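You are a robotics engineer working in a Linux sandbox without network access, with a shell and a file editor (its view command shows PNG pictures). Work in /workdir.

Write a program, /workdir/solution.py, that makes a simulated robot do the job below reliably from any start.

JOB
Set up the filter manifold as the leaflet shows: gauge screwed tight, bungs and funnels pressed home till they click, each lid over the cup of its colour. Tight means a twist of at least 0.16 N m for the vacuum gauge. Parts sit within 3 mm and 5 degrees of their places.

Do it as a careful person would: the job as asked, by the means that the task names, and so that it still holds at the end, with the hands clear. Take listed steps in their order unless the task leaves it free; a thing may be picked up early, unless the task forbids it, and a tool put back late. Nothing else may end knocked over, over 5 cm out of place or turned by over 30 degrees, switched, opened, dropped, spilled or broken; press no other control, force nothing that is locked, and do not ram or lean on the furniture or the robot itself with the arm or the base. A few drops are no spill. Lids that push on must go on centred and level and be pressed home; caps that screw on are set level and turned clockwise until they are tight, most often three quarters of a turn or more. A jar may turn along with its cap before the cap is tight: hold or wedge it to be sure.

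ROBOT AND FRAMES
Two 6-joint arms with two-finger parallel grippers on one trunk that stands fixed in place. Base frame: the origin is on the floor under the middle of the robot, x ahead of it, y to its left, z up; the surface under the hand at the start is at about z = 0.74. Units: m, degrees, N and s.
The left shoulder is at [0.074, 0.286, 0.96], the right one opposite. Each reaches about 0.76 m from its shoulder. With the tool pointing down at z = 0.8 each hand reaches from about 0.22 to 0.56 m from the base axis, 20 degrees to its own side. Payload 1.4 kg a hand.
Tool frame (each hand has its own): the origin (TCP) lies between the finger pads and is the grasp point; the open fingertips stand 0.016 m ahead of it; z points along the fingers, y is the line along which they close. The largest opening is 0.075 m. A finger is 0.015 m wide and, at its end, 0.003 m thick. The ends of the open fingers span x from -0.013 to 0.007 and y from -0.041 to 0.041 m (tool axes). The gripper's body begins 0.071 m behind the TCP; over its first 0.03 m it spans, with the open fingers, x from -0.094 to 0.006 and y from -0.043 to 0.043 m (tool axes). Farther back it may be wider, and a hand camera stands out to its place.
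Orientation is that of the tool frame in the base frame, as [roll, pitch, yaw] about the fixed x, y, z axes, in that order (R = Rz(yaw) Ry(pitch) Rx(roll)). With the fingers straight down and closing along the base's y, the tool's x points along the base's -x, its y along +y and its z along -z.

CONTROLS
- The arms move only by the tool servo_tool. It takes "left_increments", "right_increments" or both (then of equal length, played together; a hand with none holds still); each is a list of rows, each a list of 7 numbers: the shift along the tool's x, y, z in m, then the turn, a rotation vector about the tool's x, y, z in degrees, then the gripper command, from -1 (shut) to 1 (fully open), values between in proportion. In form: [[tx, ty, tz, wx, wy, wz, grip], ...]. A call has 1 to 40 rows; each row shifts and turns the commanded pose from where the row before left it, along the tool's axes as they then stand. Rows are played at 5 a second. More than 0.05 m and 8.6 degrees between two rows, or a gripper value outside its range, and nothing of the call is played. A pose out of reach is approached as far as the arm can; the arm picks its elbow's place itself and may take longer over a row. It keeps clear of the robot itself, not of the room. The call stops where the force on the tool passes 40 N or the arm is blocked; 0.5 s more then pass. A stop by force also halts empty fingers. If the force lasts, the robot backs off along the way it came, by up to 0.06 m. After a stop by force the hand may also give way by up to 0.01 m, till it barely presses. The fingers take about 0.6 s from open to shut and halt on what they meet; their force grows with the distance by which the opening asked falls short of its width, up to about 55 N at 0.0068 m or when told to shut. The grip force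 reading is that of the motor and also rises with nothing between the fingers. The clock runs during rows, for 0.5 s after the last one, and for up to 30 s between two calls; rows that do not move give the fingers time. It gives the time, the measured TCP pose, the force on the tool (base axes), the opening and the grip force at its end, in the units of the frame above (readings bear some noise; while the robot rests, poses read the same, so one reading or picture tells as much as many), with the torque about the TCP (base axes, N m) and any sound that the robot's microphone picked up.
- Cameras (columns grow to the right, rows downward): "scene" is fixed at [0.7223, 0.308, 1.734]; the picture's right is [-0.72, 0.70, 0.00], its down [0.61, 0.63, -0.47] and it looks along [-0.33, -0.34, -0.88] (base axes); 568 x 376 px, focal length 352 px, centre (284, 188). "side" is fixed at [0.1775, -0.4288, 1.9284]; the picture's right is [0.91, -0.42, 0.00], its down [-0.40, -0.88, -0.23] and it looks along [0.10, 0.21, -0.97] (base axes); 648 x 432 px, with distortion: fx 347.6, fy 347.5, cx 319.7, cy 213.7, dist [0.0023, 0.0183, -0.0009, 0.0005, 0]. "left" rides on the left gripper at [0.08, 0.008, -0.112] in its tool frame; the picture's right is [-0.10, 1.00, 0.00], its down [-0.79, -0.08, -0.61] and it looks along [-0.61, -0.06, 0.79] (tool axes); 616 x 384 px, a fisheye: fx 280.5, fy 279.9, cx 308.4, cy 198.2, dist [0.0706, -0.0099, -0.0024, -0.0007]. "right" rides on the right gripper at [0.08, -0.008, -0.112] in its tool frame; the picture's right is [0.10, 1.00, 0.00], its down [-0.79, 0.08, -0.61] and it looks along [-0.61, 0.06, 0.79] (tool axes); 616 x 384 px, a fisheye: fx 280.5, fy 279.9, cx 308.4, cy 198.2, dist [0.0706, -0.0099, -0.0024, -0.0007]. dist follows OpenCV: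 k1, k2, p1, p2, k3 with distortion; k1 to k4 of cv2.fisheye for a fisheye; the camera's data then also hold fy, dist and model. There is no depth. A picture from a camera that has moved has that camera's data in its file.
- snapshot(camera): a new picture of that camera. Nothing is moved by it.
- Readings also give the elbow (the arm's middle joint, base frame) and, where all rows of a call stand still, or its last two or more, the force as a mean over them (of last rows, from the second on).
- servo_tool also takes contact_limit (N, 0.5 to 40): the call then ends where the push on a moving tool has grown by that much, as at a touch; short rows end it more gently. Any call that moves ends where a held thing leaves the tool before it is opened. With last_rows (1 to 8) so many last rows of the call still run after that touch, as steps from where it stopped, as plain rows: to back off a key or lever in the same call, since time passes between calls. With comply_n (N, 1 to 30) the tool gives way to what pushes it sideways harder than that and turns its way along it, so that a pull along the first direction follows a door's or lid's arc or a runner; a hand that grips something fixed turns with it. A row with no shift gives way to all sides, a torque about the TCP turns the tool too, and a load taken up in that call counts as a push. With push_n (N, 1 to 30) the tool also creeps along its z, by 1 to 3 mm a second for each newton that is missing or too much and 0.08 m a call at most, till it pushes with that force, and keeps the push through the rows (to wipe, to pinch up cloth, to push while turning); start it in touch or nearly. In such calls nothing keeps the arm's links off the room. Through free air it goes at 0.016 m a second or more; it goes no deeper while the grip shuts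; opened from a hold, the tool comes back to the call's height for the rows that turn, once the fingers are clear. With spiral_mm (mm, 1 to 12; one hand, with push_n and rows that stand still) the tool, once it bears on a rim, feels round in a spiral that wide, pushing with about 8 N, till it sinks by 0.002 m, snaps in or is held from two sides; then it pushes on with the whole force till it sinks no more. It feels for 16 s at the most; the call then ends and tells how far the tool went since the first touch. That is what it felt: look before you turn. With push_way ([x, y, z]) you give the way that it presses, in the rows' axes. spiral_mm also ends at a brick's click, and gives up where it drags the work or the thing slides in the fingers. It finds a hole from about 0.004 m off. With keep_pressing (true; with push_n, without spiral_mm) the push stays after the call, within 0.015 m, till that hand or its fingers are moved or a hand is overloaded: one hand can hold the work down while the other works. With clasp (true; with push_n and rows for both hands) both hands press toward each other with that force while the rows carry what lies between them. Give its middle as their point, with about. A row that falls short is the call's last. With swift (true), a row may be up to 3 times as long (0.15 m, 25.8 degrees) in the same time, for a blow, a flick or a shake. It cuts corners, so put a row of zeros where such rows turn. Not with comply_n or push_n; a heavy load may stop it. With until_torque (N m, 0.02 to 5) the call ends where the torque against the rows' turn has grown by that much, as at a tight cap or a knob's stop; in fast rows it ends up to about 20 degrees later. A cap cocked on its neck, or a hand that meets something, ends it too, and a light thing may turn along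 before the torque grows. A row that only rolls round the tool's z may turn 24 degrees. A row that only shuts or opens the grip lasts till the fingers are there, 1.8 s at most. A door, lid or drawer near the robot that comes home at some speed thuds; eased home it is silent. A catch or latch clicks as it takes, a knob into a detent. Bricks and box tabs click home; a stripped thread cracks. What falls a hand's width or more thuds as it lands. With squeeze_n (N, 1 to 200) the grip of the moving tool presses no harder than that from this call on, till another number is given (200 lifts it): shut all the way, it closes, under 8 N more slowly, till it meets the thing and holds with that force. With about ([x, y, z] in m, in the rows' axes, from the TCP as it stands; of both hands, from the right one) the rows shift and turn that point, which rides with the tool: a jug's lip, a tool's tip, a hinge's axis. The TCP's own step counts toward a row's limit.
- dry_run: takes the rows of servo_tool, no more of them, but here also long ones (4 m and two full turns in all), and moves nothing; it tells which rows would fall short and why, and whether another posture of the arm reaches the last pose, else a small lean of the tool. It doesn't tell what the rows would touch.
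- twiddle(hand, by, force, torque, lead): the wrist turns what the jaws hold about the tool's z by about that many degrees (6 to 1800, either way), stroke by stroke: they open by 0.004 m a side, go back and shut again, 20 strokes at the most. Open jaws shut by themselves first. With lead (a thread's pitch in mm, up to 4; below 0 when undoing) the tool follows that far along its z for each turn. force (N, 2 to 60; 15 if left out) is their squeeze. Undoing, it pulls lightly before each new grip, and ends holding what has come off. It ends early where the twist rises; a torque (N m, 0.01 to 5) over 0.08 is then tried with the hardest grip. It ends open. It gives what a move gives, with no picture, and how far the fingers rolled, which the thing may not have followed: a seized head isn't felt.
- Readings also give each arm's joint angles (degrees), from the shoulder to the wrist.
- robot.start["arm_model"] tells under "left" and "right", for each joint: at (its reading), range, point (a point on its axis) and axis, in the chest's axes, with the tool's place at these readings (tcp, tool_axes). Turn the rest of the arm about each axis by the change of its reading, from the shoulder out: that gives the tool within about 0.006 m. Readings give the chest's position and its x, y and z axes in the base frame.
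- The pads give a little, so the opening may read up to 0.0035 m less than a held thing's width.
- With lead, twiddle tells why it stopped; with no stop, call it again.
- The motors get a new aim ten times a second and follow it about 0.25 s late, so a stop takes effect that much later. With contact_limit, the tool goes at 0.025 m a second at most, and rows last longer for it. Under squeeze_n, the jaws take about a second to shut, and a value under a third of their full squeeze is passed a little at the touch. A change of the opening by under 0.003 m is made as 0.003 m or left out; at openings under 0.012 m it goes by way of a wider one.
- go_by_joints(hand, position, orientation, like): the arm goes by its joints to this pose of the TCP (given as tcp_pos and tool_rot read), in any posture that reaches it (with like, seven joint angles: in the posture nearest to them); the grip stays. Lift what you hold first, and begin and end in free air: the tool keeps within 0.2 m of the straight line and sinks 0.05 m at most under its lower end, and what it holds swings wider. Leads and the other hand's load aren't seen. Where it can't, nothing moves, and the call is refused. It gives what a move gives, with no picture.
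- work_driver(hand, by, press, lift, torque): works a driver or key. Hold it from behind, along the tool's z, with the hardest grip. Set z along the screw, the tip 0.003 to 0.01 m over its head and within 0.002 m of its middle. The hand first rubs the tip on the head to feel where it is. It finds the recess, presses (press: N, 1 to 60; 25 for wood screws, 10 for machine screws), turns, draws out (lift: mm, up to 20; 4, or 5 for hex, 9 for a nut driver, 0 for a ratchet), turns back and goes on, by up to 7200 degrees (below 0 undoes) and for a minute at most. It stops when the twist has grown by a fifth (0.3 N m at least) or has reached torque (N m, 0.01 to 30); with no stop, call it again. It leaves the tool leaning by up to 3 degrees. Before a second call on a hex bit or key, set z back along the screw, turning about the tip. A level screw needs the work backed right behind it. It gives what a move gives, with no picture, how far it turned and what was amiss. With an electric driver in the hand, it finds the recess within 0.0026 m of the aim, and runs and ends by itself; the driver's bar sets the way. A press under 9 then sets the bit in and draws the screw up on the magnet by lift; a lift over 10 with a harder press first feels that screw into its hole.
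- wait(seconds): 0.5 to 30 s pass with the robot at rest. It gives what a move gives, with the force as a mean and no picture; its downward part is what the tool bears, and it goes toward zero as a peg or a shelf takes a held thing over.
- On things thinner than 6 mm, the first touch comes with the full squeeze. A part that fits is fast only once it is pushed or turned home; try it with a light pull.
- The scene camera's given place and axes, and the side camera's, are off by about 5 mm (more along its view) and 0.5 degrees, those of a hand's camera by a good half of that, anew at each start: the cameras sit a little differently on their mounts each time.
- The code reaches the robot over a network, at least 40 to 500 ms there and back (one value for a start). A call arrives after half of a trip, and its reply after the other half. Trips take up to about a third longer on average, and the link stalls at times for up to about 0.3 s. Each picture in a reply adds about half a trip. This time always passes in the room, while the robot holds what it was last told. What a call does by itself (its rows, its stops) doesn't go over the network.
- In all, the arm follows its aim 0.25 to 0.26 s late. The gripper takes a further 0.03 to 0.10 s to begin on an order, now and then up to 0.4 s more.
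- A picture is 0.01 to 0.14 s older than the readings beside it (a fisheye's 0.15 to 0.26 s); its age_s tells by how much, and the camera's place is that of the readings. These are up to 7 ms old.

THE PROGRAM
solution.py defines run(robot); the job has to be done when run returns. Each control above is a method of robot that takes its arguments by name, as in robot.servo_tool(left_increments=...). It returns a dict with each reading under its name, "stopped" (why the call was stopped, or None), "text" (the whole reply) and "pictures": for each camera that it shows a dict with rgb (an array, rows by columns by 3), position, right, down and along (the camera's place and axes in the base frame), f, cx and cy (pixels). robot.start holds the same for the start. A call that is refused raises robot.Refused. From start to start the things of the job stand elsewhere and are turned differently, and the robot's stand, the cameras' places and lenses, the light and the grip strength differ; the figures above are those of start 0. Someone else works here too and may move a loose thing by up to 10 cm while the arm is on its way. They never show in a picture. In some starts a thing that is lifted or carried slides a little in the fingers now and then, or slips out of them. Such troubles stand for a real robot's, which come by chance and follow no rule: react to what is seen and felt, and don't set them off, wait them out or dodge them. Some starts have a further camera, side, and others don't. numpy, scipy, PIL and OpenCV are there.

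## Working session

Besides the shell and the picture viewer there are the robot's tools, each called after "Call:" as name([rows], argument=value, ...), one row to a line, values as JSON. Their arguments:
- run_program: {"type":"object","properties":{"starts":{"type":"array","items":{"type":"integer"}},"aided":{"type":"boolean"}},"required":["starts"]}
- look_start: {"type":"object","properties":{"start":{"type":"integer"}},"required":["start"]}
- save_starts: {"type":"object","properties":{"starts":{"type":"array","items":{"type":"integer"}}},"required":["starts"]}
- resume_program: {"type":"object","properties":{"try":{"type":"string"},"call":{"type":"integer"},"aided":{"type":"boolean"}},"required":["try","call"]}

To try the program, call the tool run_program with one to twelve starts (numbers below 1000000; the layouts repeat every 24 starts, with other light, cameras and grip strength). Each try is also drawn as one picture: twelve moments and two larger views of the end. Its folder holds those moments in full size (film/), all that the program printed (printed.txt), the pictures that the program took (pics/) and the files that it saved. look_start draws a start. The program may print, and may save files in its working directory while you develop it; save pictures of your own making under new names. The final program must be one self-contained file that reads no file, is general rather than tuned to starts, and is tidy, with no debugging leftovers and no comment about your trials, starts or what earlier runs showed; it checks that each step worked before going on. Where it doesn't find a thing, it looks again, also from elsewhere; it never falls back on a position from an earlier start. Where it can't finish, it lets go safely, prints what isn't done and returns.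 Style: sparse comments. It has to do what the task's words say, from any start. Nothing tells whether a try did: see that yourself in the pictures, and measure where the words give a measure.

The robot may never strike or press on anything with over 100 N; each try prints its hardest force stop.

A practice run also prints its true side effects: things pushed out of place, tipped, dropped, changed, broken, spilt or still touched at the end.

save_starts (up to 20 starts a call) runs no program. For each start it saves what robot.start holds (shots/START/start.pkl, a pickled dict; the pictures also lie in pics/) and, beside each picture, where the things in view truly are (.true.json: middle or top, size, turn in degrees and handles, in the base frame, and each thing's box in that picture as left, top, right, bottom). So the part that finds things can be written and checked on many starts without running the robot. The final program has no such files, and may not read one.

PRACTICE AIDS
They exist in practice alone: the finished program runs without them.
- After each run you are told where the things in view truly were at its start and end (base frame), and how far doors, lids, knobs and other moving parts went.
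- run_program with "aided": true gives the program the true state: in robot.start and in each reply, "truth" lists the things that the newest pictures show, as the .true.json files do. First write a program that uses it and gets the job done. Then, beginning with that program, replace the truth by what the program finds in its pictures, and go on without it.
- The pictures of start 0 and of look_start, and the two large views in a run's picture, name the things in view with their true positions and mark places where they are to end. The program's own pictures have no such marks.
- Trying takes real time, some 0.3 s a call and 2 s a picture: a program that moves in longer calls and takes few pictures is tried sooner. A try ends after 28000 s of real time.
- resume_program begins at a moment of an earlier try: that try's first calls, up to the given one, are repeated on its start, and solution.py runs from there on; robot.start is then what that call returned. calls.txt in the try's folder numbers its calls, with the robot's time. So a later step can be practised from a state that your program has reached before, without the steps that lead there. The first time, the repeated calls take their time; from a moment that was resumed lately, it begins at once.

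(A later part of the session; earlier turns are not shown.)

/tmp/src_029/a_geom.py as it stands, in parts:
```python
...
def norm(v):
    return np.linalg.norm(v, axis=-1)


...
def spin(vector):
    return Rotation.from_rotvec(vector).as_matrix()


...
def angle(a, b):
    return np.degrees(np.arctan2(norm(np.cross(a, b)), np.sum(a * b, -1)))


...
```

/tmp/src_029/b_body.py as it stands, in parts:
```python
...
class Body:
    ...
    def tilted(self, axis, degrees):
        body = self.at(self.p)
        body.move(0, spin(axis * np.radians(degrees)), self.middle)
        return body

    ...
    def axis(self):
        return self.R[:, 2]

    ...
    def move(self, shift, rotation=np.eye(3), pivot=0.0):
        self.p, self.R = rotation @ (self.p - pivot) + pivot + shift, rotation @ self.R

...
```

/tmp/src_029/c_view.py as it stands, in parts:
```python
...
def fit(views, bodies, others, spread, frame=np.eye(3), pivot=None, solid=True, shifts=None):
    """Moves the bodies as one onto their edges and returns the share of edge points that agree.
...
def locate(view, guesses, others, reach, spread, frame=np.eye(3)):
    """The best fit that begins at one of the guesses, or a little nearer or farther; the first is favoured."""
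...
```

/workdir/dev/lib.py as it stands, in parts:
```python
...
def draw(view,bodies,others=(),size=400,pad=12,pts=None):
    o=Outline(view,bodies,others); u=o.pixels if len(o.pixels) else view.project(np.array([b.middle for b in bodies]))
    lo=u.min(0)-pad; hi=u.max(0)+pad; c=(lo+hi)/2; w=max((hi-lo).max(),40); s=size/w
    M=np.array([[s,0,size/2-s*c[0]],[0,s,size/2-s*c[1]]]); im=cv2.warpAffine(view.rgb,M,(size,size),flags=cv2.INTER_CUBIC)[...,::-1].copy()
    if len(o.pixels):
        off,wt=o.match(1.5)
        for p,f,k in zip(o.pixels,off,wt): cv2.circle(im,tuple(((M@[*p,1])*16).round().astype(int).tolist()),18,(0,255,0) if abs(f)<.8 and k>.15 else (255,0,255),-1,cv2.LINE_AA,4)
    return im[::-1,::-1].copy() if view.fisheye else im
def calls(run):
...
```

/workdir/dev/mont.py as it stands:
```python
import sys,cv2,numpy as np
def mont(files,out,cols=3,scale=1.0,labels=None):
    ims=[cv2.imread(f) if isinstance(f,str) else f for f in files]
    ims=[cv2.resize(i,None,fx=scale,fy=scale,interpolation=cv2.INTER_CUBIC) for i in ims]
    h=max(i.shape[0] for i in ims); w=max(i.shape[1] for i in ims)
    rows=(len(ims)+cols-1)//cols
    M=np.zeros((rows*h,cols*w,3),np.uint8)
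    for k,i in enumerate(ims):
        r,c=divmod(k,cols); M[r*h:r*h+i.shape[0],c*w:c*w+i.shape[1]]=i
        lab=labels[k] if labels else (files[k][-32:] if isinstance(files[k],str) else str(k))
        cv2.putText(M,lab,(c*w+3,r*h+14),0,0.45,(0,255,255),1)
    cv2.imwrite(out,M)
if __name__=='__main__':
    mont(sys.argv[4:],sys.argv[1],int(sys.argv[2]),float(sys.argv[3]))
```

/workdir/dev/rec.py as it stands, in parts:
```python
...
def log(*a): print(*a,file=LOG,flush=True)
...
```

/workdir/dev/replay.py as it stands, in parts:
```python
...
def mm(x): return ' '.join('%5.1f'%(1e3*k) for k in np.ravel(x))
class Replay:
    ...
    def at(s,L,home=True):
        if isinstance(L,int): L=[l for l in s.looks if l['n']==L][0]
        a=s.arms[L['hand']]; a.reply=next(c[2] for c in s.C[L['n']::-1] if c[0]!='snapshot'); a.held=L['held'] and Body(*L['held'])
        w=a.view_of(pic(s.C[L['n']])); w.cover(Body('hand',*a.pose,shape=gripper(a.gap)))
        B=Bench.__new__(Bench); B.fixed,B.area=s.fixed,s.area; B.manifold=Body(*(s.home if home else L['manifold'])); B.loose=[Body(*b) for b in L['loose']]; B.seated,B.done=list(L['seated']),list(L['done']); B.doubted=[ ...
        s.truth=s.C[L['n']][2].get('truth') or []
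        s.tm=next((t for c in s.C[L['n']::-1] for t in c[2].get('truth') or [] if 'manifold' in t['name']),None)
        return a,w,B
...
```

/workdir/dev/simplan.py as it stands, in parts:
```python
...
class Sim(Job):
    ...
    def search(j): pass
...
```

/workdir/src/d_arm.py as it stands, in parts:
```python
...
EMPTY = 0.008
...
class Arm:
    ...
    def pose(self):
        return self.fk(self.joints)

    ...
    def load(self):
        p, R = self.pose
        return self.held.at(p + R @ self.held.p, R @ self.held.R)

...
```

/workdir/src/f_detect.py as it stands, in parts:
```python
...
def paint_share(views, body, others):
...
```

```bash
cd /workdir; grep -h "CARRY" runs/03[0-3]*/log.txt runs/02[6-9]*/log.txt | grep funnel | sed 's/.*grip //; s/ cpu.*//' | sort | uniq -c; grep -A14 "grip (55.5, 4," runs/0[23]*/log.txt | grep -E "CARRY|SLID|TROUBLE" | cut -c1-220; ls -d runs/0[23]* | cut -d_ -f1 | uniq -c; du -sh runs
```

```text
     31 (55.5, 30, 0, 0, 0.1)
     13 (55.5, 4, 0, 0, 1)
     36 (55.5, 4, 8, 0, 1)
    111 (55.5, 45, 0, 0, 0)
     13 (55.5, 58, 8, 0, 0.4)
runs/025_start5/log.txt:1163 3307 CARRY right  funnel at 353.3 -363.2 767.7 tilt 90 pitch 54 roll -11 cost 1.4 ->  funnel at 256.0 -232.0 777.5 tilt 0 pitch 36 roll 52 cost 0.8 grip (55.5, 4, 8, 0, 1) cpu 1233
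runs/025_start5/log.txt-1166 3323 TROUBLE a funnel is not where it was p 366.6 -360.0 841.8 F [-0.7, -0.5, 2.0] M [0.02, 0.02, -0.03] gap 69.7 
runs/025_start5/log.txt-1211 3513 TROUBLE a funnel was not found p 526.0 343.5 940.8 F [-8.7, 0.3, -1.5] M [0.01, -0.03, 0.01] gap 74.5 
runs/025_start5/log.txt-1256 3694 TROUBLE a funnel was not found p 395.0 -665.9 894.8 F [-4.3, 4.6, -0.5] M [-0.01, -0.05, 0.02] gap 74.5 
runs/025_start5/log.txt-1301 3900 TROUBLE a funnel was not found p 522.6 393.3 937.8 F [5.0, 1.0, 1.4] M [0.01, 0.01, 0.03] gap 74.5 
runs/026_start5/log.txt:431 814 CARRY left  funnel at 736.4 150.6 767.7 tilt 90 pitch 43 roll 28 cost 1.0 ->  funnel at 424.0 -100.0 767.7 tilt 90 pitch 42 roll -10 cost 0.9 grip (55.5, 4, 8, 0, 1) cpu 53
runs/026_start5/log.txt-452 860 CARRY left  funnel at 572.0 -38.4 767.7 tilt 90 pitch 42 roll -47 cost 0.4 -> ('funnel', 2) pitch 48 roll 91 cost 0.7 grip (55.5, 45, 0, 0, 0) cpu 54
runs/026_start5/log.txt-469 887   SLID 1.0 -0.4 1.9 turn 0.9
runs/026_start9/log.txt:453 702 CARRY right  funnel at 277.6 -87.3 767.7 tilt 90 pitch 17 roll 6 cost 0.8 -> ('funnel', 0) pitch 78 roll 73 cost 2.1 grip (55.5, 4, 8, 0, 1) cpu 61
runs/028_start59/log.txt:372 587 CARRY left  funnel at 701.0 13.9 767.7 tilt 90 pitch 49 roll 26 cost 1.1 ->  funnel at 256.0 -40.0 767.7 tilt 90 pitch 48 roll -30 cost 1.0 grip (55.5, 4, 8, 0, 1) cpu 45
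runs/028_start59/log.txt-390 623 CARRY right  funnel at 421.7 -66.8 767.7 tilt 90 pitch 12 roll -54 cost 0.1 -> ('funnel', 2) pitch 78 roll -0 cost 1.3 grip (55.5, 30, 0, 0, 0.1) cpu 46
runs/028_start59/log.txt-403 647   SLID -0.0 0.3 0.2 turn 2.9
runs/029_start66/log.txt:581 931 CARRY left  funnel at 353.4 21.2 767.7 tilt 90 pitch 27 roll 28 cost 1.2 -> ('funnel', 2) pitch 78 roll 15 cost 1.8 grip (55.5, 4, 8, 0, 1) cpu 92
runs/029_start73/log.txt:466 914 CARRY left  funnel at 440.5 80.4 767.7 tilt 90 pitch 36 roll 80 cost 0.9 -> ('funnel', 2) pitch 54 roll 4 cost 1.1 grip (55.5, 4, 8, 0, 1) cpu 68
runs/029_start73/log.txt:504 992 CARRY right  funnel at 370.4 -130.8 767.7 tilt 90 pitch 30 roll -42 cost 0.7 -> ('funnel', 1) pitch 60 roll 13 cost 1.2 grip (55.5, 4, 8, 0, 1) cpu 73
runs/029_start74/log.txt:435 770 CARRY right  funnel at 255.9 -26.8 767.7 tilt 90 pitch 36 roll -22 cost 0.8 -> ('funnel', 2) pitch 54 roll -3 cost 1.1 grip (55.5, 4, 8, 0, 1) cpu 77
runs/029_start74/log.txt-455 806   SLID -1.9 -0.1 2.4 turn 5.2
runs/029_start76/log.txt:511 938 CARRY right  funnel at 255.5 52.3 767.7 tilt 90 pitch 18 roll -13 cost 0.6 -> ('funnel', 1) pitch 72 roll 8 cost 1.6 grip (55.5, 4, 8, 0, 1) cpu 74
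runs/029_start77/log.txt:412 723 CARRY left  funnel at 736.8 150.9 767.7 tilt 90 pitch 43 roll 28 cost 1.1 ->  funnel at 328.0 176.0 767.7 tilt 90 pitch 42 roll -42 cost 0.9 grip (55.5, 4, 8, 0, 1) cpu 62
runs/029_start77/log.txt-425 753   SLID -3.1 -0.1 -0.7 turn 1.2
runs/029_start77/log.txt-433 767 CARRY left  funnel at 572.1 -38.1 767.7 tilt 90 pitch 48 roll -45 cost 0.6 -> ('funnel', 2) pitch 42 roll 109 cost 0.6 grip (55.5, 45, 0, 0, 0) cpu 64
runs/029_start77/log.txt-445 787   SLID -3.2 -0.2 -2.2 turn 0.4
runs/029_start77/log.txt:517 905 CARRY right  funnel at 330.1 172.5 767.7 tilt 90 pitch 24 roll 114 cost 0.8 -> ('funnel', 1) pitch 66 roll -19 cost 1.5 grip (55.5, 4, 8, 0, 1) cpu 75
runs/029_start78/log.txt:59 108 CARRY right  funnel at 637.9 -25.5 767.7 tilt 90 pitch 55 roll -3 cost 2.5 ->  funnel at 388.0 -148.0 777.5 tilt 0 pitch 36 roll 116 cost 1.1 grip (55.5, 4, 8, 0, 1) cpu 46
runs/029_start78/log.txt-71 131   SLID -7.2 0.3 4.2 turn 0.3
runs/029_start78/log.txt-76 139 CARRY right  gauge at 372.2 -400.6 758.5 tilt 0 pitch 0 roll 5 cost 0.0 -> ('gauge', 0) pitch 0 roll 4 cost 0.0 grip (48, 16, 4, 0, 0) cpu 47
runs/029_start79/log.txt:461 740 CARRY left  funnel at 621.8 181.7 767.7 tilt 90 pitch 25 roll 51 cost 1.2 -> ('funnel', 0) pitch 84 roll 1 cost 1.9 grip (55.5, 4, 8, 0, 1) cpu 65
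runs/029_start79/log.txt:497 797 CARRY left  funnel at 302.6 81.1 767.7 tilt 90 pitch 30 roll 28 cost 0.8 -> ('funnel', 2) pitch 60 roll 3 cost 1.2 grip (55.5, 4, 8, 0, 1) cpu 70
runs/029_start81/log.txt:382 634 CARRY left  funnel at 533.9 67.8 767.7 tilt 90 pitch 13 roll 43 cost 0.7 -> ('funnel', 2) pitch 84 roll 25 cost 2.2 grip (55.5, 4, 8, 0, 1) cpu 53
runs/029_start81/log.txt-393 657 TROUBLE stopped in row 9 (left hand): the held thing left the tool; the commanded pose is now the measured one p 494.7 -18.2 903.0 F [-0.5, -0.4, -1.3] M [-0.03, 0.01, 0.0] gap 24.9 
runs/029_start81/log.txt:403 676 CARRY right  funnel at 278.1 -87.0 767.7 tilt 90 pitch 17 roll 7 cost 0.8 -> ('funnel', 0) pitch 78 roll 73 cost 2.1 grip (55.5, 4, 8, 0, 1) cpu 63
runs/029_start81/log.txt:439 735 CARRY left  funnel at 554.0 273.1 767.7 tilt 90 pitch 27 roll 47 cost 0.8 -> ('funnel', 2) pitch 66 roll 1 cost 1.4 grip (55.5, 4, 8, 0, 1) cpu 67
runs/029_start81/log.txt-451 758   SLID 5.4 0.2 -3.0 turn 1.1
runs/029_start81/log.txt-468 780   SLID 0.2 0.1 1.2 turn 3.9
runs/029_start81/log.txt:492 820 CARRY right  funnel at 395.1 97.1 767.7 tilt 90 pitch 24 roll -106 cost 0.8 -> ('funnel', 1) pitch 66 roll -7 cost 1.4 grip (55.5, 4, 8, 0, 1) cpu 74
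runs/029_start81/log.txt-507 846   SLID 1.7 -0.0 -2.6 turn 1.0
runs/029_start88/log.txt:389 671 CARRY right  funnel at 249.9 58.5 767.7 tilt 90 pitch 30 roll 34 cost 0.7 -> ('funnel', 0) pitch 60 roll 2 cost 1.2 grip (55.5, 4, 8, 0, 1) cpu 54
runs/029_start88/log.txt:423 724 CARRY left  funnel at 489.4 214.8 767.7 tilt 90 pitch 30 roll 60 cost 0.8 -> ('funnel', 2) pitch 60 roll -2 cost 1.2 grip (55.5, 4, 8, 0, 1) cpu 58
runs/029_start89/log.txt:448 679 CARRY left  funnel at 574.7 175.4 767.7 tilt 90 pitch 24 roll -91 cost 0.7 -> ('funnel', 2) pitch 66 roll -6 cost 1.4 grip (55.5, 4, 8, 0, 1) cpu 65
runs/029_start89/log.txt-461 696 TROUBLE stopped in row 5 (left hand): the held thing left the tool; the commanded pose is now the measured one p 582.7 198.4 832.3 F [-4.3, 2.1, -0.4] M [0.0, -0.03, -0.02] gap 17.9 
runs/029_start89/log.txt:467 706 CARRY left  funnel at 571.9 175.0 767.7 tilt 90 pitch 24 roll -91 cost 0.7 -> ('funnel', 2) pitch 66 roll -6 cost 1.4 grip (55.5, 4, 8, 0, 1) cpu 69
runs/029_start89/log.txt-491 738   SLID 0.2 0.0 -5.1 turn 0.6
runs/029_start89/log.txt-498 745   SLID -7.0 -0.3 4.6 turn 1.4
runs/029_start89/log.txt:537 798 CARRY left  funnel at 523.5 298.5 767.7 tilt 90 pitch 12 roll 34 cost 0.5 -> ('funnel', 1) pitch 78 roll 18 cost 1.9 grip (55.5, 4, 8, 0, 1) cpu 76
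runs/031_start100/log.txt:504 826 CARRY right  funnel at 285.5 -282.1 767.7 tilt 90 pitch 24 roll 110 cost 0.8 -> ('funnel', 1) pitch 66 roll 2 cost 1.4 grip (55.5, 4, 8, 0, 1) cpu 80
runs/031_start100/log.txt-516 847   SLID 1.9 -0.1 -3.3 turn 0.8
runs/031_start100/log.txt-524 857   SLID -3.9 -0.0 -3.5 turn 5.5
runs/031_start100/log.txt:575 922 CARRY right  funnel at 255.0 52.3 767.7 tilt 90 pitch 18 roll -12 cost 0.6 -> ('funnel', 2) pitch 72 roll -6 cost 1.5 grip (55.5, 4, 8, 0, 1) cpu 85
runs/031_start101/log.txt:429 720 CARRY left  funnel at 736.1 150.3 767.7 tilt 90 pitch 43 roll 26 cost 1.0 ->  funnel at 328.0 176.0 767.7 tilt 90 pitch 42 roll -42 cost 0.9 grip (55.5, 4, 8, 0, 1) cpu 115
runs/031_start101/log.txt-448 756 CARRY left  funnel at 571.2 -38.1 767.7 tilt 90 pitch 48 roll -45 cost 0.6 -> ('funnel', 2) pitch 42 roll -111 cost 0.6 grip (55.5, 45, 0, 0, 0) cpu 116
runs/031_start101/log.txt-461 773   SLID -1.2 -1.2 -1.9 turn 0.9
runs/031_start101/log.txt:527 875 CARRY right  funnel at 329.7 173.9 767.7 tilt 90 pitch 30 roll 114 cost 0.9 -> ('funnel', 1) pitch 60 roll -22 cost 1.4 grip (55.5, 4, 8, 0, 1) cpu 124
runs/031_start102/log.txt:629 1076 CARRY left  funnel at 353.3 67.3 767.7 tilt 90 pitch 32 roll -31 cost 0.9 -> ('funnel', 1) pitch 60 roll 35 cost 1.3 grip (55.5, 4, 8, 0, 1) cpu 93
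runs/031_start104/log.txt:466 820 CARRY left  funnel at 551.1 320.9 767.7 tilt 90 pitch 13 roll -8 cost 0.7 -> ('funnel', 2) pitch 84 roll 10 cost 2.1 grip (55.5, 4, 8, 0, 1) cpu 74
runs/031_start104/log.txt-476 836 TROUBLE stopped in row 6 (left hand): the held thing left the tool; the commanded pose is now the measured one p 517.6 319.9 846.1 F [6.6, 0.1, 0.4] M [0.02, 0.04, 0.01] gap 0.0 thud
runs/031_start104/log.txt-520 1024 TROUBLE a funnel was not found p 425.1 -692.2 970.0 F [-5.3, 6.3, -3.2] M [-0.02, 0.05, 0.03] gap 74.9 
runs/031_start104/log.txt-565 1192 TROUBLE a funnel was not found p 517.7 392.4 941.5 F [-4.5, -0.4, -0.8] M [-0.01, 0.07, 0.06] gap 74.6 
runs/031_start105/log.txt:396 743 CARRY left  funnel at 534.4 67.7 767.7 tilt 90 pitch 13 roll 43 cost 0.7 -> ('funnel', 2) pitch 84 roll 26 cost 2.2 grip (55.5, 4, 8, 0, 1) cpu 72
runs/031_start105/log.txt:428 807 CARRY right  funnel at 278.2 -86.9 767.7 tilt 90 pitch 17 roll 7 cost 0.8 -> ('funnel', 0) pitch 78 roll 73 cost 2.1 grip (55.5, 4, 8, 0, 1) cpu 76
runs/031_start106/log.txt:379 674 CARRY left  funnel at 223.5 322.0 767.7 tilt 90 pitch 42 roll -3 cost 0.8 -> ('funnel', 0) pitch 48 roll 3 cost 1.0 grip (55.5, 4, 8, 0, 1) cpu 70
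runs/031_start106/log.txt:410 724 CARRY left  funnel at 586.4 275.8 767.7 tilt 90 pitch 25 roll 28 cost 1.2 -> ('funnel', 1) pitch 84 roll 14 cost 2.1 grip (55.5, 4, 8, 0, 1) cpu 75
runs/031_start107/log.txt:358 612 CARRY left  funnel at 702.4 16.2 767.7 tilt 90 pitch 49 roll 29 cost 1.1 ->  funnel at 256.0 -40.0 767.7 tilt 90 pitch 48 roll -30 cost 1.0 grip (55.5, 4, 8, 0, 1) cpu 64
runs/031_start107/log.txt-378 647   SLID 1.3 0.0 5.8 turn 6.3
runs/031_start107/log.txt:383 657 CARRY right  funnel at 423.1 -67.3 767.7 tilt 90 pitch 30 roll -47 cost 0.7 -> ('funnel', 2) pitch 60 roll 0 cost 1.2 grip (55.5, 4, 8, 0, 1) cpu 66
runs/031_start107/log.txt-396 681   SLID 0.8 0.0 -0.6 turn 4.0
runs/031_start97/log.txt:666 1273 CARRY left  funnel at 441.1 79.1 767.7 tilt 90 pitch 30 roll 83 cost 0.8 -> ('funnel', 2) pitch 60 roll 4 cost 1.2 grip (55.5, 4, 8, 0, 1) cpu 186
runs/031_start97/log.txt:708 1348 CARRY right  funnel at 371.5 -132.2 767.7 tilt 90 pitch 30 roll -42 cost 0.7 -> ('funnel', 1) pitch 60 roll 13 cost 1.2 grip (55.5, 4, 8, 0, 1) cpu 190
runs/033_start108/log.txt:474 796 CARRY left  funnel at 557.4 274.8 767.7 tilt 90 pitch 22 roll 46 cost 0.8 -> ('funnel', 1) pitch 72 roll 21 cost 1.7 grip (55.5, 4, 0, 0, 1) cpu 74
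runs/033_start109/log.txt:406 679 CARRY right  funnel at 285.3 -53.1 767.7 tilt 90 pitch 24 roll 32 cost 0.6 -> ('funnel', 1) pitch 66 roll -2 cost 1.4 grip (55.5, 4, 0, 0, 1) cpu 52
runs/033_start109/log.txt-408 683 TROUBLE a funnel is not where it was p 263.5 -54.5 840.6 F [0.3, -0.2, 1.9] M [0.01, 0.05, 0.0] gap 68.8 
runs/033_start109/log.txt-414 692 CARRY left  funnel at 336.1 -90.4 767.7 tilt 90 pitch 18 roll -113 cost 0.3 ->  funnel at 376.0 32.0 767.7 tilt 90 pitch 18 roll 59 cost 0.2 grip (55.5, 30, 0, 0, 0.1) cpu 60
runs/033_start109/log.txt-433 738 CARRY left  funnel at 289.0 167.2 767.7 tilt 90 pitch 42 roll 10 cost 0.6 -> ('funnel', 1) pitch 48 roll -3 cost 1.6 grip (55.5, 30, 0, 0, 0.1) cpu 63
runs/033_start110/log.txt:400 630 CARRY right  funnel at 414.1 -180.4 767.7 tilt 90 pitch 17 roll -75 cost 0.8 -> ('funnel', 1) pitch 78 roll 39 cost 2.0 grip (55.5, 4, 0, 0, 1) cpu 48
runs/033_start111/log.txt:653 1183 CARRY right  funnel at 280.8 100.1 767.7 tilt 90 pitch 12 roll -23 cost 0.5 -> ('funnel', 1) pitch 78 roll 0 cost 1.7 grip (55.5, 4, 0, 0, 1) cpu 285
runs/033_start112/log.txt:391 606 CARRY right  funnel at 249.9 58.5 767.7 tilt 90 pitch 30 roll 34 cost 0.7 -> ('funnel', 0) pitch 60 roll 2 cost 1.2 grip (55.5, 4, 0, 0, 1) cpu 50
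runs/033_start112/log.txt:429 656 CARRY left  funnel at 489.7 214.8 767.7 tilt 90 pitch 24 roll 63 cost 0.7 -> ('funnel', 2) pitch 66 roll -1 cost 1.4 grip (55.5, 4, 0, 0, 1) cpu 54
runs/033_start112/log.txt-442 680   SLID 8.5 -1.1 8.9 turn 1.0
runs/033_start112/log.txt-444 681   SLID 1.1 -0.0 1.9 turn 5.7
runs/033_start113/log.txt:469 728 CARRY left  funnel at 574.6 175.1 767.7 tilt 90 pitch 24 roll -91 cost 0.7 -> ('funnel', 2) pitch 66 roll 1 cost 1.4 grip (55.5, 4, 0, 0, 1) cpu 64
runs/033_start113/log.txt:500 779 CARRY left  funnel at 523.0 298.3 767.7 tilt 90 pitch 12 roll 34 cost 0.5 -> ('funnel', 1) pitch 78 roll 18 cost 1.9 grip (55.5, 4, 0, 0, 1) cpu 68
runs/033_start116/log.txt:360 553 CARRY left  funnel at 444.1 244.0 767.7 tilt 90 pitch 24 roll 29 cost 0.6 -> ('funnel', 0) pitch 66 roll 0 cost 1.4 grip (55.5, 4, 0, 0, 1) cpu 50
runs/033_start116/log.txt-372 574   SLID -4.1 -0.1 -0.9 turn 0.3
runs/033_start116/log.txt:391 598 CARRY right  funnel at 260.1 -163.4 767.7 tilt 90 pitch 24 roll -28 cost 0.6 -> ('funnel', 2) pitch 66 roll 1 cost 1.4 grip (55.5, 4, 0, 0, 1) cpu 54
runs/033_start116/log.txt:426 650 CARRY right  funnel at 413.4 31.5 767.7 tilt 90 pitch 18 roll 52 cost 0.6 -> ('funnel', 1) pitch 72 roll 8 cost 1.6 grip (55.5, 4, 0, 0, 1) cpu 58
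runs/033_start116/log.txt-438 667   SLID 0.9 0.7 -4.0 turn 1.3
runs/033_start117/log.txt:455 752 CARRY left  funnel at 589.1 113.0 767.7 tilt 90 pitch 13 roll 88 cost 0.8 -> ('funnel', 1) pitch 84 roll 13 cost 2.1 grip (55.5, 4, 0, 0, 1) cpu 75
runs/033_start117/log.txt-469 777   SLID -2.6 -0.4 2.0 turn 0.5
runs/033_start119/log.txt:491 868 CARRY left  funnel at 498.9 191.0 767.7 tilt 90 pitch 12 roll -25 cost 0.5 -> ('funnel', 2) pitch 78 roll -10 cost 1.8 grip (55.5, 4, 0, 0, 1) cpu 65
      4 runs/020
      4 runs/021
      8 runs/022
      1 runs/023
      1 runs/024
      8 runs/025
      8 runs/026
      1 runs/027
     10 runs/028
     12 runs/029
      1 runs/030
     12 runs/031
      1 runs/032
     12 runs/033
6.3G	runs
```

```bash
cd /workdir/dev; cat > held.py <<'E'
from replay import *
for run in sys.argv[1:]:
    try: R=Replay(run)
    except Exception as e: print(run,e); continue
    for L in R.looks:
        if not L['held'] or L['held'][0]=='disc' or L['gap']<EMPTY: continue
        a,w,B=R.at(L); load,F=a.load,a.pose[1]
        seen=locate(w,[load.tilted(F[:,1],t) for t in (0,-9,9)],(),0.012,[4,.5,4,1,3,1],F)
        still=fit([w],[a.load],(),[.2]*6)
        print(run,L['n'],load.kind,'%.2f %.2f'%(still,seen.quality),'paint %.2f'%paint_share([w],seen,()),'off %.1f %.1f'%(1e3*norm(seen.middle-load.middle),angle(seen.axis,load.axis)),flush=True)
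E
export OMP_NUM_THREADS=1 OPENBLAS_NUM_THREADS=1
(python held.py $(cd ../runs; ls -d 033*) > /tmp/h33.txt &
python held.py $(cd ../runs; ls -d 031*) > /tmp/h31.txt; wait)
cat /tmp/h3[13].txt | awk '{m=($4>$5)?$4:$5; b=int(m*10); c[$3" "b]++} END{for(k in c) print k,c[k]}' | sort; cat /tmp/h3[13].txt | awk '{m=($4>$5)?$4:$5; if(m<0.6) print}'
```

```text
bung 3 5
bung 6 25
bung 7 76
bung 8 38
bung 9 8
funnel 10 2
funnel 3 2
funnel 4 5
funnel 5 6
funnel 6 38
funnel 7 91
funnel 8 43
funnel 9 23
gauge 7 3
gauge 8 24
gauge 9 27
lid 6 12
lid 7 75
lid 8 38
lid 9 7
support 4 1
support 5 44
support 6 123
support 7 24
031_start100 304 support 0.42 0.58 paint 0.84 off 5.4 1.1
031_start100 306 support 0.55 0.56 paint 0.69 off 0.9 0.5
031_start100 317 support 0.56 0.57 paint 0.62 off 1.2 0.5
031_start100 325 support 0.53 0.58 paint 0.81 off 1.7 0.6
031_start100 347 support 0.45 0.54 paint 0.84 off 0.9 1.5
031_start100 349 support 0.46 0.53 paint 0.97 off 1.0 1.6
031_start102 261 support 0.27 0.55 paint 0.58 off 9.2 7.3
031_start102 263 support 0.47 0.52 paint 0.58 off 1.1 0.6
031_start102 284 support 0.58 0.59 paint 1.00 off 0.7 0.9
031_start102 305 support 0.57 0.59 paint 1.00 off 2.0 1.0
031_start102 313 support 0.47 0.56 paint 0.88 off 3.0 0.4
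031_start102 340 support 0.47 0.57 paint 1.00 off 3.4 0.8
031_start102 342 support 0.45 0.59 paint 1.00 off 3.6 0.8
031_start102 348 support 0.42 0.59 paint 1.00 off 5.8 1.1
031_start102 368 support 0.54 0.59 paint 0.59 off 1.5 1.2
031_start102 370 support 0.51 0.56 paint 0.75 off 1.8 1.3
031_start102 541 funnel 0.28 0.55 paint 0.60 off 6.2 0.8
031_start104 275 support 0.57 0.59 paint 0.75 off 0.3 0.3
031_start107 199 support 0.58 0.55 paint 0.82 off 0.5 0.2
031_start107 248 support 0.49 0.48 paint 0.55 off 1.6 1.7
031_start107 250 support 0.54 0.51 paint 0.64 off 1.1 0.7
031_start107 378 funnel 0.31 0.48 paint 1.00 off 5.9 6.3
031_start96 233 support 0.56 0.52 paint 1.00 off 1.5 0.1
031_start96 235 support 0.50 0.51 paint 1.00 off 1.5 0.2
031_start96 263 support 0.53 0.57 paint 1.00 off 0.5 0.5
031_start96 265 support 0.53 0.56 paint 1.00 off 0.5 0.6
031_start96 287 support 0.28 0.58 paint 1.00 off 7.9 0.4
031_start97 176 bung 0.19 0.37 paint 0.62 off 5.5 10.6
031_start97 187 bung 0.07 0.38 paint 0.77 off 13.6 1.5
031_start97 199 bung 0.06 0.39 paint 0.86 off 5.1 6.5
031_start97 298 bung 0.33 0.29 paint 0.76 off 11.3 2.5
031_start97 300 bung 0.33 0.25 paint 0.86 off 6.8 3.1
031_start97 439 support 0.59 0.59 paint 0.97 off 1.3 0.3
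033_start108 240 support 0.56 0.55 paint 0.92 off 0.1 0.4
033_start108 298 support 0.53 0.54 paint 0.56 off 1.6 1.3
033_start108 300 support 0.53 0.54 paint 0.62 off 1.9 1.3
033_start110 285 support 0.56 0.56 paint 0.91 off 1.0 0.8
033_start111 572 funnel 0.49 0.59 paint 0.11 off 2.6 0.2
033_start111 666 funnel 0.55 0.55 paint 1.00 off 0.4 0.7
033_start111 675 funnel 0.40 0.47 paint 0.77 off 1.8 1.5
033_start112 442 funnel 0.13 0.38 paint 0.30 off 12.4 1.0
033_start112 444 funnel 0.22 0.52 paint 0.14 off 2.2 5.7
033_start112 455 funnel 0.27 0.41 paint 0.44 off 12.5 2.6
033_start112 466 funnel 0.23 0.37 paint 0.00 off 10.5 1.4
033_start112 476 funnel 0.19 0.49 paint 0.00 off 12.1 1.1
033_start113 252 support 0.50 0.57 paint 0.94 off 1.9 0.3
033_start113 254 support 0.54 0.57 paint 0.94 off 2.0 0.5
033_start113 280 support 0.58 0.55 paint 0.73 off 0.7 0.3
033_start113 282 support 0.58 0.56 paint 0.69 off 0.5 0.4
033_start113 522 funnel 0.49 0.49 paint 0.83 off 0.9 0.6
033_start114 227 support 0.38 0.57 paint 0.84 off 5.8 1.3
033_start114 229 support 0.58 0.58 paint 0.79 off 0.4 0.2
033_start114 235 support 0.54 0.58 paint 0.89 off 0.3 0.4
033_start114 239 support 0.46 0.59 paint 1.00 off 1.3 0.7
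033_start115 412 funnel 0.30 0.52 paint 0.86 off 1.7 1.9
033_start117 469 funnel 0.35 0.54 paint 0.82 off 3.3 0.5
033_start118 270 support 0.55 0.53 paint 0.22 off 1.6 0.9
033_start118 272 support 0.54 0.58 paint 0.29 off 0.8 1.0
033_start118 303 support 0.51 0.57 paint 0.66 off 1.5 2.1
033_start118 305 support 0.57 0.56 paint 0.56 off 1.7 2.4
033_start118 329 support 0.59 0.54 paint 1.00 off 1.5 0.4
033_start118 331 support 0.51 0.57 paint 1.00 off 2.6 0.8
033_start118 364 support 0.33 0.59 paint 1.00 off 2.4 8.4
```

```bash
cd /workdir/dev; grep -n "def tilted" -A6 ../src/b_body.py; grep -n "def move" -A8 ../src/b_body.py; grep -n "^DEPTHS\|^AGREEING\|LIKELY.*=" ../src/*.py; cat > held2.py <<'E'
from replay import *
ims=[];labs=[]
for spec in sys.argv[1:]:
    run,ns=spec.split(':'); R=Replay(run)
    for n in map(int,ns.split(',')):
        a,w,B=R.at(n); load,(P,F)=a.load,a.pose; t0=time.time()
        seen=locate(w,[load.tilted(F[:,1],t) for t in (0,-9,9)],(),0.012,[4,.5,4,1,3,1],F)
        G=[]
        for t in range(-90,91,15):
            b=load.at(load.p); b.move(0*Z,spin(np.radians(t)*F[:,1]),P); G.append(b)
        wide=locate(w,G,(),0.012,[4,.5,4,1,6,1],F)
        sw=np.degrees(np.arctan2(np.cross(load.axis,wide.axis)@F[:,1],load.axis@wide.axis))
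        print(run,n,load.kind,'%.2f paint %.2f'%(seen.quality,paint_share([w],seen,())),'wide %.2f paint %.2f'%(wide.quality,paint_share([w],wide,())),'swing %.1f'%sw,mm((wide.middle-load.middle)@F),'%.1fs'%(time.time()-t0))
        ims.append(draw(w,[wide],size=330,pad=40)); labs.append('%s %d'%(run[9:],n))
mont(ims,'../view/a.png',5,1,labs)
E
export OMP_NUM_THREADS=1 OPENBLAS_NUM_THREADS=1
python held2.py 031_start97:176,187,298 031_start107:378 033_start111:572,666,675 033_start112:442,444,466 033_start113:522 033_start115:412 033_start117:469 031_start102:541 033_start118:270
```

```text
132:    def tilted(self, axis, degrees):
133-        body = self.at(self.p)
134-        body.move(0, spin(axis * np.radians(degrees)), self.middle)
135-        return body
136-
137-    @property
138-    def axis(self):
153:    def move(self, shift, rotation=np.eye(3), pivot=0.0):
154-        self.p, self.R = rotation @ (self.p - pivot) + pivot + shift, rotation @ self.R
155-
156-    def edges(self, eye):
157-        shape, eye = self.shape, (eye - self.p) @ self.R
158-        points, tangents = [shape.points], [shape.tangents]
159-        for x, lower, foot, upper, top in shape.walls:
160-            away, flare = flat(eye - x * X), (upper - lower) / (top - foot)
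161-            grazing = (lower + flare * (eye[2] - foot)) / norm(away)
../src/c_view.py:8:DEPTHS = (0, -0.007, 0.007)
../src/c_view.py:9:LIKELY, AGREEING, CERTAIN = 0.27, 0.33, 0.45
../src/f_detect.py:140:    return max((body for body in guesses if body.quality > 0.7 * LIKELY), key=lambda body: body.quality, default=None)
../src/f_detect.py:148:    return sorted((rack for rack in racks if rack.quality > 0.7 * LIKELY), key=lambda rack: -rack.quality)[:1]
031_start97 176 bung 0.37 paint 0.62 wide 0.51 paint 0.67 swing 21.6   2.1   0.1  -3.3 0.7s
031_start97 187 bung 0.38 paint 0.77 wide 0.62 paint 0.89 swing 31.4   4.7  -0.1 -10.3 0.6s
031_start97 298 bung 0.29 paint 0.76 wide 0.39 paint 0.90 swing -14.3  -1.9   0.1  -5.3 0.7s
031_start107 378 funnel 0.48 paint 1.00 wide 0.45 paint 1.00 swing 12.8   4.0  -0.0   8.3 0.8s
033_start111 572 funnel 0.59 paint 0.11 wide 0.59 paint 0.11 swing 0.0  -0.3  -0.1   2.5 0.7s
033_start111 666 funnel 0.55 paint 1.00 wide 0.56 paint 0.91 swing -1.7  -1.4   0.0   0.2 0.7s
033_start111 675 funnel 0.47 paint 0.77 wide 0.45 paint 1.00 swing -15.3   0.6  -0.0 -13.2 0.7s
033_start112 442 funnel 0.38 paint 0.30 wide 0.66 paint 0.60 swing 44.4  -5.0   0.2  29.6 0.7s
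033_start112 444 funnel 0.52 paint 0.14 wide 0.58 paint 0.62 swing -55.5   1.6  -0.5 -16.1 0.7s
033_start112 466 funnel 0.37 paint 0.00 wide 0.51 paint 0.36 swing -60.0   7.2  -0.3  -7.3 0.7s
033_start113 522 funnel 0.49 paint 0.83 wide 0.56 paint 1.00 swing -15.5  -8.5  -0.8  -3.9 0.6s
033_start115 412 funnel 0.52 paint 0.86 wide 0.52 paint 0.86 swing -1.0   0.5  -0.9  -1.3 0.8s
033_start117 469 funnel 0.54 paint 0.82 wide 0.54 paint 0.82 swing 0.5  -2.6  -0.4   2.0 0.6s
031_start102 541 funnel 0.55 paint 0.60 wide 0.55 paint 0.60 swing -0.8   1.1   0.4  -6.1 0.7s
033_start118 270 support 0.53 paint 0.22 wide 0.53 paint 0.23 swing -1.5   0.9  -0.1  -3.5 0.8s
```

View /workdir/view/a.png

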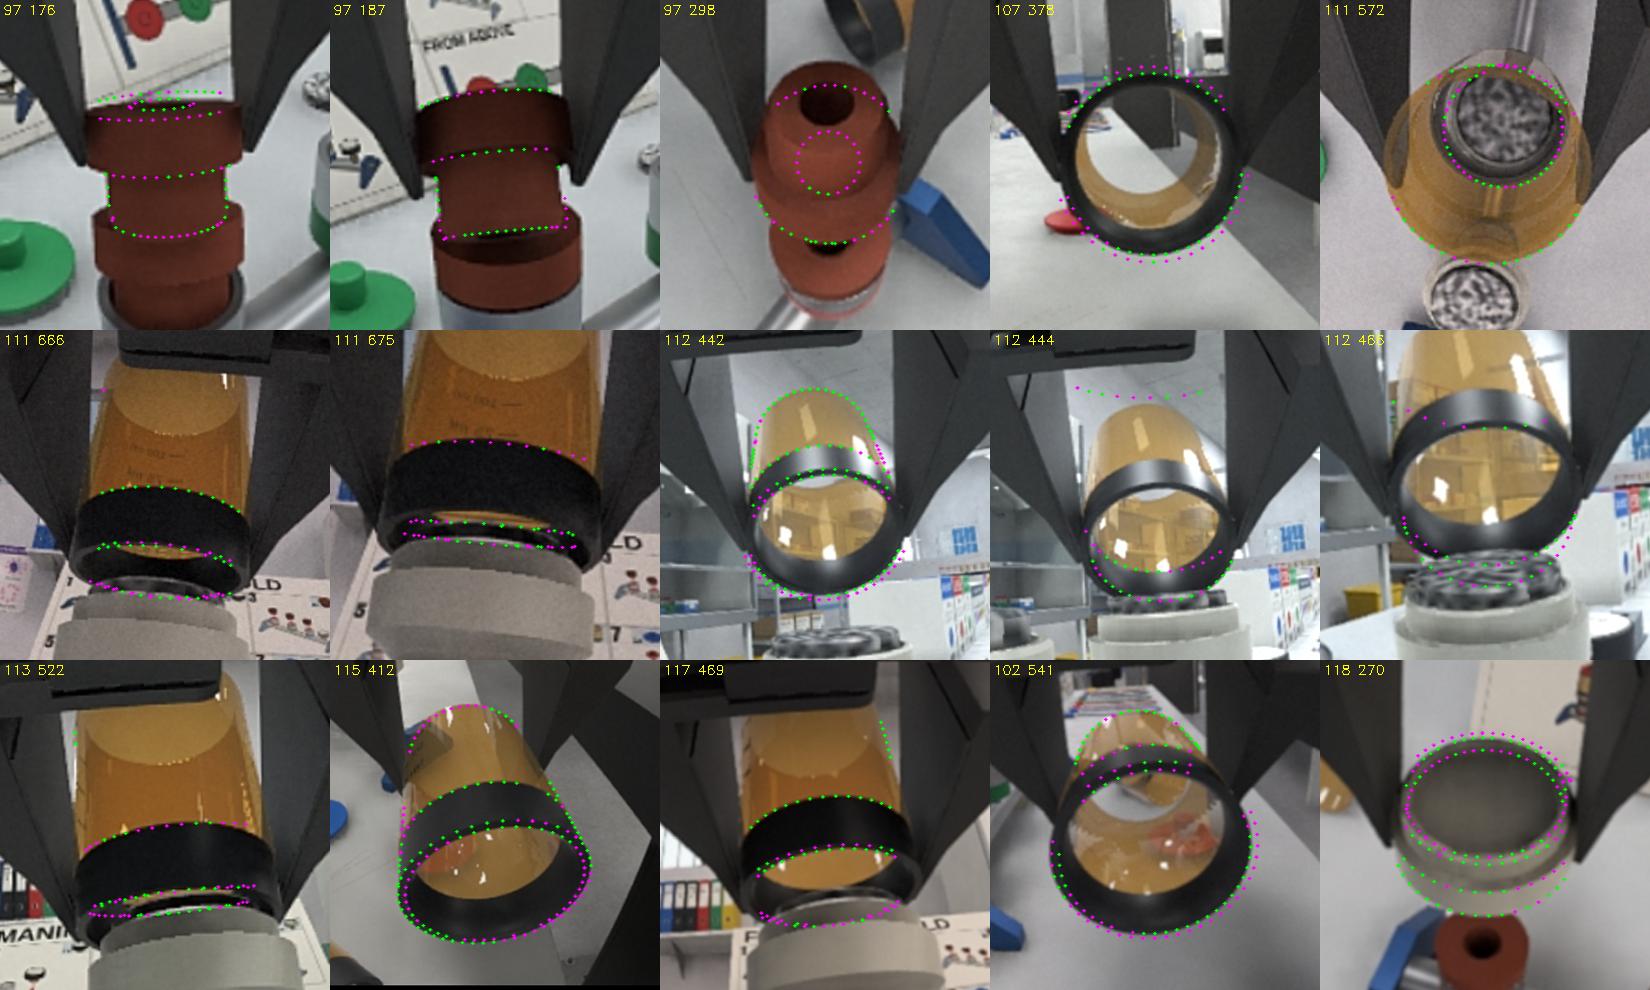

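```bash
cd /workdir; python - <<'E'
import glob,re,collections
st=collections.defaultdict(lambda:[0,0,0,0])
for f in sorted(glob.glob('runs/02[0-9]*/log.txt')+glob.glob('runs/03*/log.txt')):
    cur=None
    for l in open(f):
        if 'CARRY' in l:
            m=re.search(r'(\w+) at .*grip (\(.*\))',l)
            k=re.search(r'(gauge|bung|support|disc|funnel|lid) at',l).group(1)
            cur=(k,m.group(2)) if m else None; line=l
        elif cur and ' shut ' in l and line: st[cur][0]+=1; line=None
        elif cur and ('left the tool' in l or 'slipped out' in l):
            st[cur][1]+=1; print(f[5:-8],cur,l[:150].strip())
        elif cur and 'SLID' in l: st[cur][2]+=1
        elif cur and 'would not go in' in l: st[cur][3]+=1
for k in sorted(st): print(k,st[k])
E
```

```text
021_start8 ('funnel', '(55.5, 45, 0, 0, 0)') 467 683 TROUBLE stopped in row 4 (right hand): the held thing left the tool; the commanded pose is now the measured one p 278.7 -183.6 820.8 F [-0.4,
026_start19 ('funnel', '(55.5, 45, 0, 0, 0)') 474 825 TROUBLE stopped in row 6 (right hand): the held thing left the tool; the commanded pose is now the measured one p 377.3 86.7 838.4 F [7.1, 3.7
026_start2 ('funnel', '(55.5, 45, 0, 0, 0)') 387 603 TROUBLE stopped in row 4 (left hand): the held thing left the tool; the commanded pose is now the measured one p 251.3 5.0 819.4 F [-1.0, 2.3,
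029_start81 ('funnel', '(55.5, 4, 8, 0, 1)') 393 657 TROUBLE stopped in row 9 (left hand): the held thing left the tool; the commanded pose is now the measured one p 494.7 -18.2 903.0 F [-0.5, -0
029_start89 ('funnel', '(55.5, 4, 8, 0, 1)') 461 696 TROUBLE stopped in row 5 (left hand): the held thing left the tool; the commanded pose is now the measured one p 582.7 198.4 832.3 F [-4.3, 2.
031_start104 ('funnel', '(55.5, 4, 8, 0, 1)') 476 836 TROUBLE stopped in row 6 (left hand): the held thing left the tool; the commanded pose is now the measured one p 517.6 319.9 846.1 F [6.6, 0.1
('bung', '(38, 18.5, 11, 0, 0)') [222, 0, 56, 0]
('disc', '(40, 1.5, 12, 0, 0)') [195, 0, 1, 0]
('funnel', '(55.5, 30, 0, 0, 0.1)') [42, 0, 9, 2]
('funnel', '(55.5, 4, 0, 0, 1)') [12, 0, 6, 0]
('funnel', '(55.5, 4, 8, 0, 1)') [36, 3, 15, 0]
('funnel', '(55.5, 45, 0, 0, 0)') [137, 3, 32, 6]
('funnel', '(55.5, 58, 8, 0, 0.4)') [15, 0, 3, 0]
('gauge', '(48, 16, 4, 0, 0)') [78, 0, 7, 0]
('lid', '(17.5, 13, 8, 0, 0)') [197, 0, 15, 11]
('support', '(25, 33, 26, 90, 3)') [6, 0, 1, 0]
('support', '(54, 35, 7, 0, 0)') [232, 0, 76, 11]
('support', '(54, 37, 12, 40, 2.333333333333333)') [1, 0, 1, 0]
('support', '(54, 37, 19, 24, 2.3833333333333333)') [1, 0, 1, 0]
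('support', '(54, 37, 19, 40, 2.9166666666666665)') [1, 0, 0, 0]
('support', '(54, 38, 7, -15, 1)') [4, 0, 7, 0]
('support', '(54, 38, 7, 15, 1)') [1, 0, 1, 0]
('support', '(54, 39, 10, 0, 0.6)') [1, 0, 1, 1]
```

```bash
cd /workdir/dev; python - <<'E'
from lib import *
C=calls('033_start108')
for n in range(147,156):
    c=C[n]
    if c[0]=='snapshot': print(n,'snap'); continue
    h='left' if 'left_increments' in c[1] else 'right'; r=c[2]
    print(n,h,{k:v for k,v in c[1].items() if 'incr' not in k and k!='push_way'},len(c[1][h+'_increments']),r['time'],r[h+'_tcp_pos'],r[h+'_tool_rot'],r[h+'_ft_force'],r[h+'_finger_gap'],r.get('heard'))
print(C[151][2]['text'][:900]); print(C[152][2]['text'][:900])
E
cd ..; grep -c "pop" runs/0[23]*/log.txt | grep -v ":0"; grep -B3 "pop" runs/0[23]*/log.txt | cut -c1-170 | head -50
```

```text
147 right {'push_n': 7} 4 304.5 [0.5349, -0.0114, 0.8384] [178.0, 31.7, -145.5] [-4.7, -3.3, 8.8] 0.037 None
148 right {'squeeze_n': 40} 2 305.6 [0.5349, -0.0114, 0.8386] [178.0, 31.7, -145.5] [-5.1, -3.8, 7.2] 0.0366 None
149 right {'push_n': 10} 6 307.5 [0.5348, -0.0113, 0.8379] [178.0, 31.7, -145.5] [-2.7, -2.4, 11.7] 0.0366 None
150 right {'push_n': 18} 6 309.3 [0.5346, -0.0115, 0.8364] [178.0, 31.7, -145.5] [-3.7, -2.0, 18.3] 0.0366 None
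151 right {'push_n': 23} 6 311.2 [0.5346, -0.0118, 0.8345] [178.2, 31.7, -145.3] [-10.3, -7.1, 22.6] 0.037 snap
152 right {} 2 313.4 [0.5352, -0.0117, 0.8397] [178.2, 32.1, -145.2] [1.1, 0.4, 1.6] 0.0508 pop
153 right {} 6 315.3 [0.5346, -0.0118, 0.8855] [178.2, 31.5, -145.2] [-1.3, -1.4, -2.4] 0.0508 None
154 right {} 5 317.2 [0.4202, 0.0845, 0.8518] [177.7, 13.3, -133.4] [-3.9, -3.8, -0.9] 0.0508 None
155 snap
time: 311.2
left_tcp_pos: [0.2405, 0.5043, 1.0199]
left_tool_rot: [-179.9, 14.0, -131.7]
left_ft_force: [0.0, -0.1, 0.2]
left_mean force: [0.13, 0.16, 0.31]
left_moment: [-0.01, 0.03, 0.0]
left_finger_gap: 0.0749
left_grasp_force: 0.0
left_joint angles: [-48.6, -2.6, 0.0, 97.3, 71.3, 89.9, -0.2]
left_elbow: [0.0649, 0.3061, 1.2243]
right_tcp_pos: [0.5346, -0.0118, 0.8345]
right_tool_rot: [178.2, 31.7, -145.3]
right_ft_force: [-10.3, -7.1, 22.6]
right_mean force: [-9.09, -5.72, 22.57]
right_moment: [0.02, -0.02, 0.01]
right_finger_gap: 0.037
right_grasp_force: 37.0
right_joint angles: [30.3, 50.5, 0.0, 68.4, 29.6, 85.9, -3.8]
right_elbow: [0.253, -0.1871, 1.128]
right joints allow a turn about the tool's z of: [120.0, -110.0]
chest position: [-0.0006, -0.0001, 0.9599]
chest axes: [[1.0, 0.0, 0.0007], [0.0, 1.0, 0.0002], [-0.0007, -0.0002, 1.0]]
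heard: snap
time: 313.4
left_tcp_pos: [0.2405, 0.5043, 1.0199]
left_tool_rot: [-179.9, 14.0, -131.7]
left_ft_force: [1.5, 1.0, 0.4]
left_mean force: [0.37, 0.42, 0.45]
left_moment: [0.02, 0.02, -0.01]
left_finger_gap: 0.0749
left_grasp_force: 0.0
left_joint angles: [-48.6, -2.6, 0.0, 97.3, 71.3, 89.9, -0.2]
left_elbow: [0.0649, 0.3061, 1.2243]
right_tcp_pos: [0.5352, -0.0117, 0.8397]
right_tool_rot: [178.2, 32.1, -145.2]
right_ft_force: [1.1, 0.4, 1.6]
right_mean force: [0.82, 0.16, 1.04]
right_moment: [-0.02, 0.02, -0.01]
right_finger_gap: 0.0508
right_grasp_force: 0.0
right_joint angles: [30.3, 50.0, 0.0, 68.3, 29.9, 85.9, -3.8]
right_elbow: [0.2518, -0.1879, 1.13]
right joints allow a turn about the tool's z of: [120.0, -110.0]
chest position: [0.0, 0.0, 0.96]
chest axes: [[1.0, 0.0, 0.0], [0.0, 1.0, 0.0], [0.0, 0.0, 1.0]]
heard: pop
runs/026_start22/log.txt:2
runs/033_start108/log.txt:1
runs/026_start22/log.txt-616 938   refit funnel 6.9 -2.3 0.7 q 0.83
runs/026_start22/log.txt-623 945   refit funnel -7.0 -0.3 1.0 q 0.81
runs/026_start22/log.txt-626 947   refit funnel -2.2 0.3 0.6 q 0.87
runs/026_start22/log.txt:627 950   HEARD pop
runs/026_start22/log.txt:627 950   shut p 386.9 -118.8 768.2 F [1.2, 2.6, 1.5] M [-0.06, -0.16, 0.01] gap 53.7 pop
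--
runs/033_start108/log.txt-150 309   press 18 p 529.3 -12.1 835.0 F [-3.7, -2.0, 18.3] M [-0.12, 0.13, 0.0] gap 36.6  
runs/033_start108/log.txt-151 311   press 23 p 529.3 -12.4 833.1 F [-10.3, -7.1, 22.6] M [0.02, -0.02, 0.01] gap 37.0 snap 
runs/033_start108/log.txt-151 311   withdraw p 529.3 -12.4 833.1 F [-10.3, -7.1, 22.6] M [0.02, -0.02, 0.01] gap 37.0 snap
runs/033_start108/log.txt:152 313   HEARD pop
```

```bash
cd /workdir/dev; python - <<'E'
from lib import *
import collections
S=collections.defaultdict(list)
for d in sorted(glob.glob('../runs/03[13]*')):
    C=calls(d[8:])
    for n in range(1,len(C)-1):
        c,e=C[n],C[n+1]
        if c[0]=='servo_tool' and 'push_n' in c[1] and 'until_torque' not in c[1] and e[0]=='servo_tool' and 'push_n' not in e[1] and 'squeeze_n' not in e[1]:
            h='left' if 'left_increments' in c[1] else 'right'
            if h+'_increments' not in e[1] or len(e[1][h+'_increments'])!=2 or any(e[1][h+'_increments'][0][:6]): continue
            S[round(c[2][h+'_finger_gap']*1e3/9)*9,c[1]['push_n']].append(1e3*(e[2][h+'_tcp_pos'][2]-c[2][h+'_tcp_pos'][2]))
for k in sorted(S): print(k,len(S[k]),np.percentile(S[k],[0,25,50,75,100]).round(1))
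E
```

```text
(18, 2.5) 6 [-0.9 -0.1  0.1  0.5  1.4]
(18, 3.5) 63 [-3.6 -0.6  0.1  0.3  0.9]
(18, 19) 9 [-0.1  0.8  2.1  3.2  3.5]
(18, 25) 4 [0.1 3.3 5.3 6.3 6.5]
(27, 2.5) 2 [-0.7 -0.3  0.2  0.6  1.1]
(27, 18) 1 [-11.6 -11.6 -11.6 -11.6 -11.6]
(27, 19) 6 [-0.1  0.   0.4  2.1  2.6]
(27, 23) 2 [-21.6 -20.5 -19.5 -18.4 -17.4]
(36, 3.5) 69 [-3.4 -0.9 -0.1  0.4  1.9]
(36, 7) 10 [-6.5 -2.6  1.1  1.2  1.7]
(36, 18) 38 [-10.4  -8.8  -7.6   2.    4.3]
(36, 23) 23 [-18.4 -13.7 -10.7   3.2   5.9]
(45, 3.5) 24 [-2.7 -0.7  0.2  0.5  0.9]
(54, 2.5) 27 [-3.5 -1.8 -0.1  0.6  1. ]
(54, 3.5) 134 [-11.7  -1.7  -0.1   0.5   1.9]
(54, 10) 4 [-3.9 -2.9 -0.4  1.9  2.3]
(54, 12) 21 [-7.3 -4.   0.   1.2  1.9]
(54, 18) 4 [-10.   -9.3  -8.4  -5.2   2.3]
(54, 19) 33 [-20.8 -10.3  -9.1   0.7   4. ]
(54, 23) 2 [-10.9 -10.4  -9.9  -9.4  -8.9]
(54, 25) 4 [-20.4 -20.4 -17.3 -12.3  -6.6]
```

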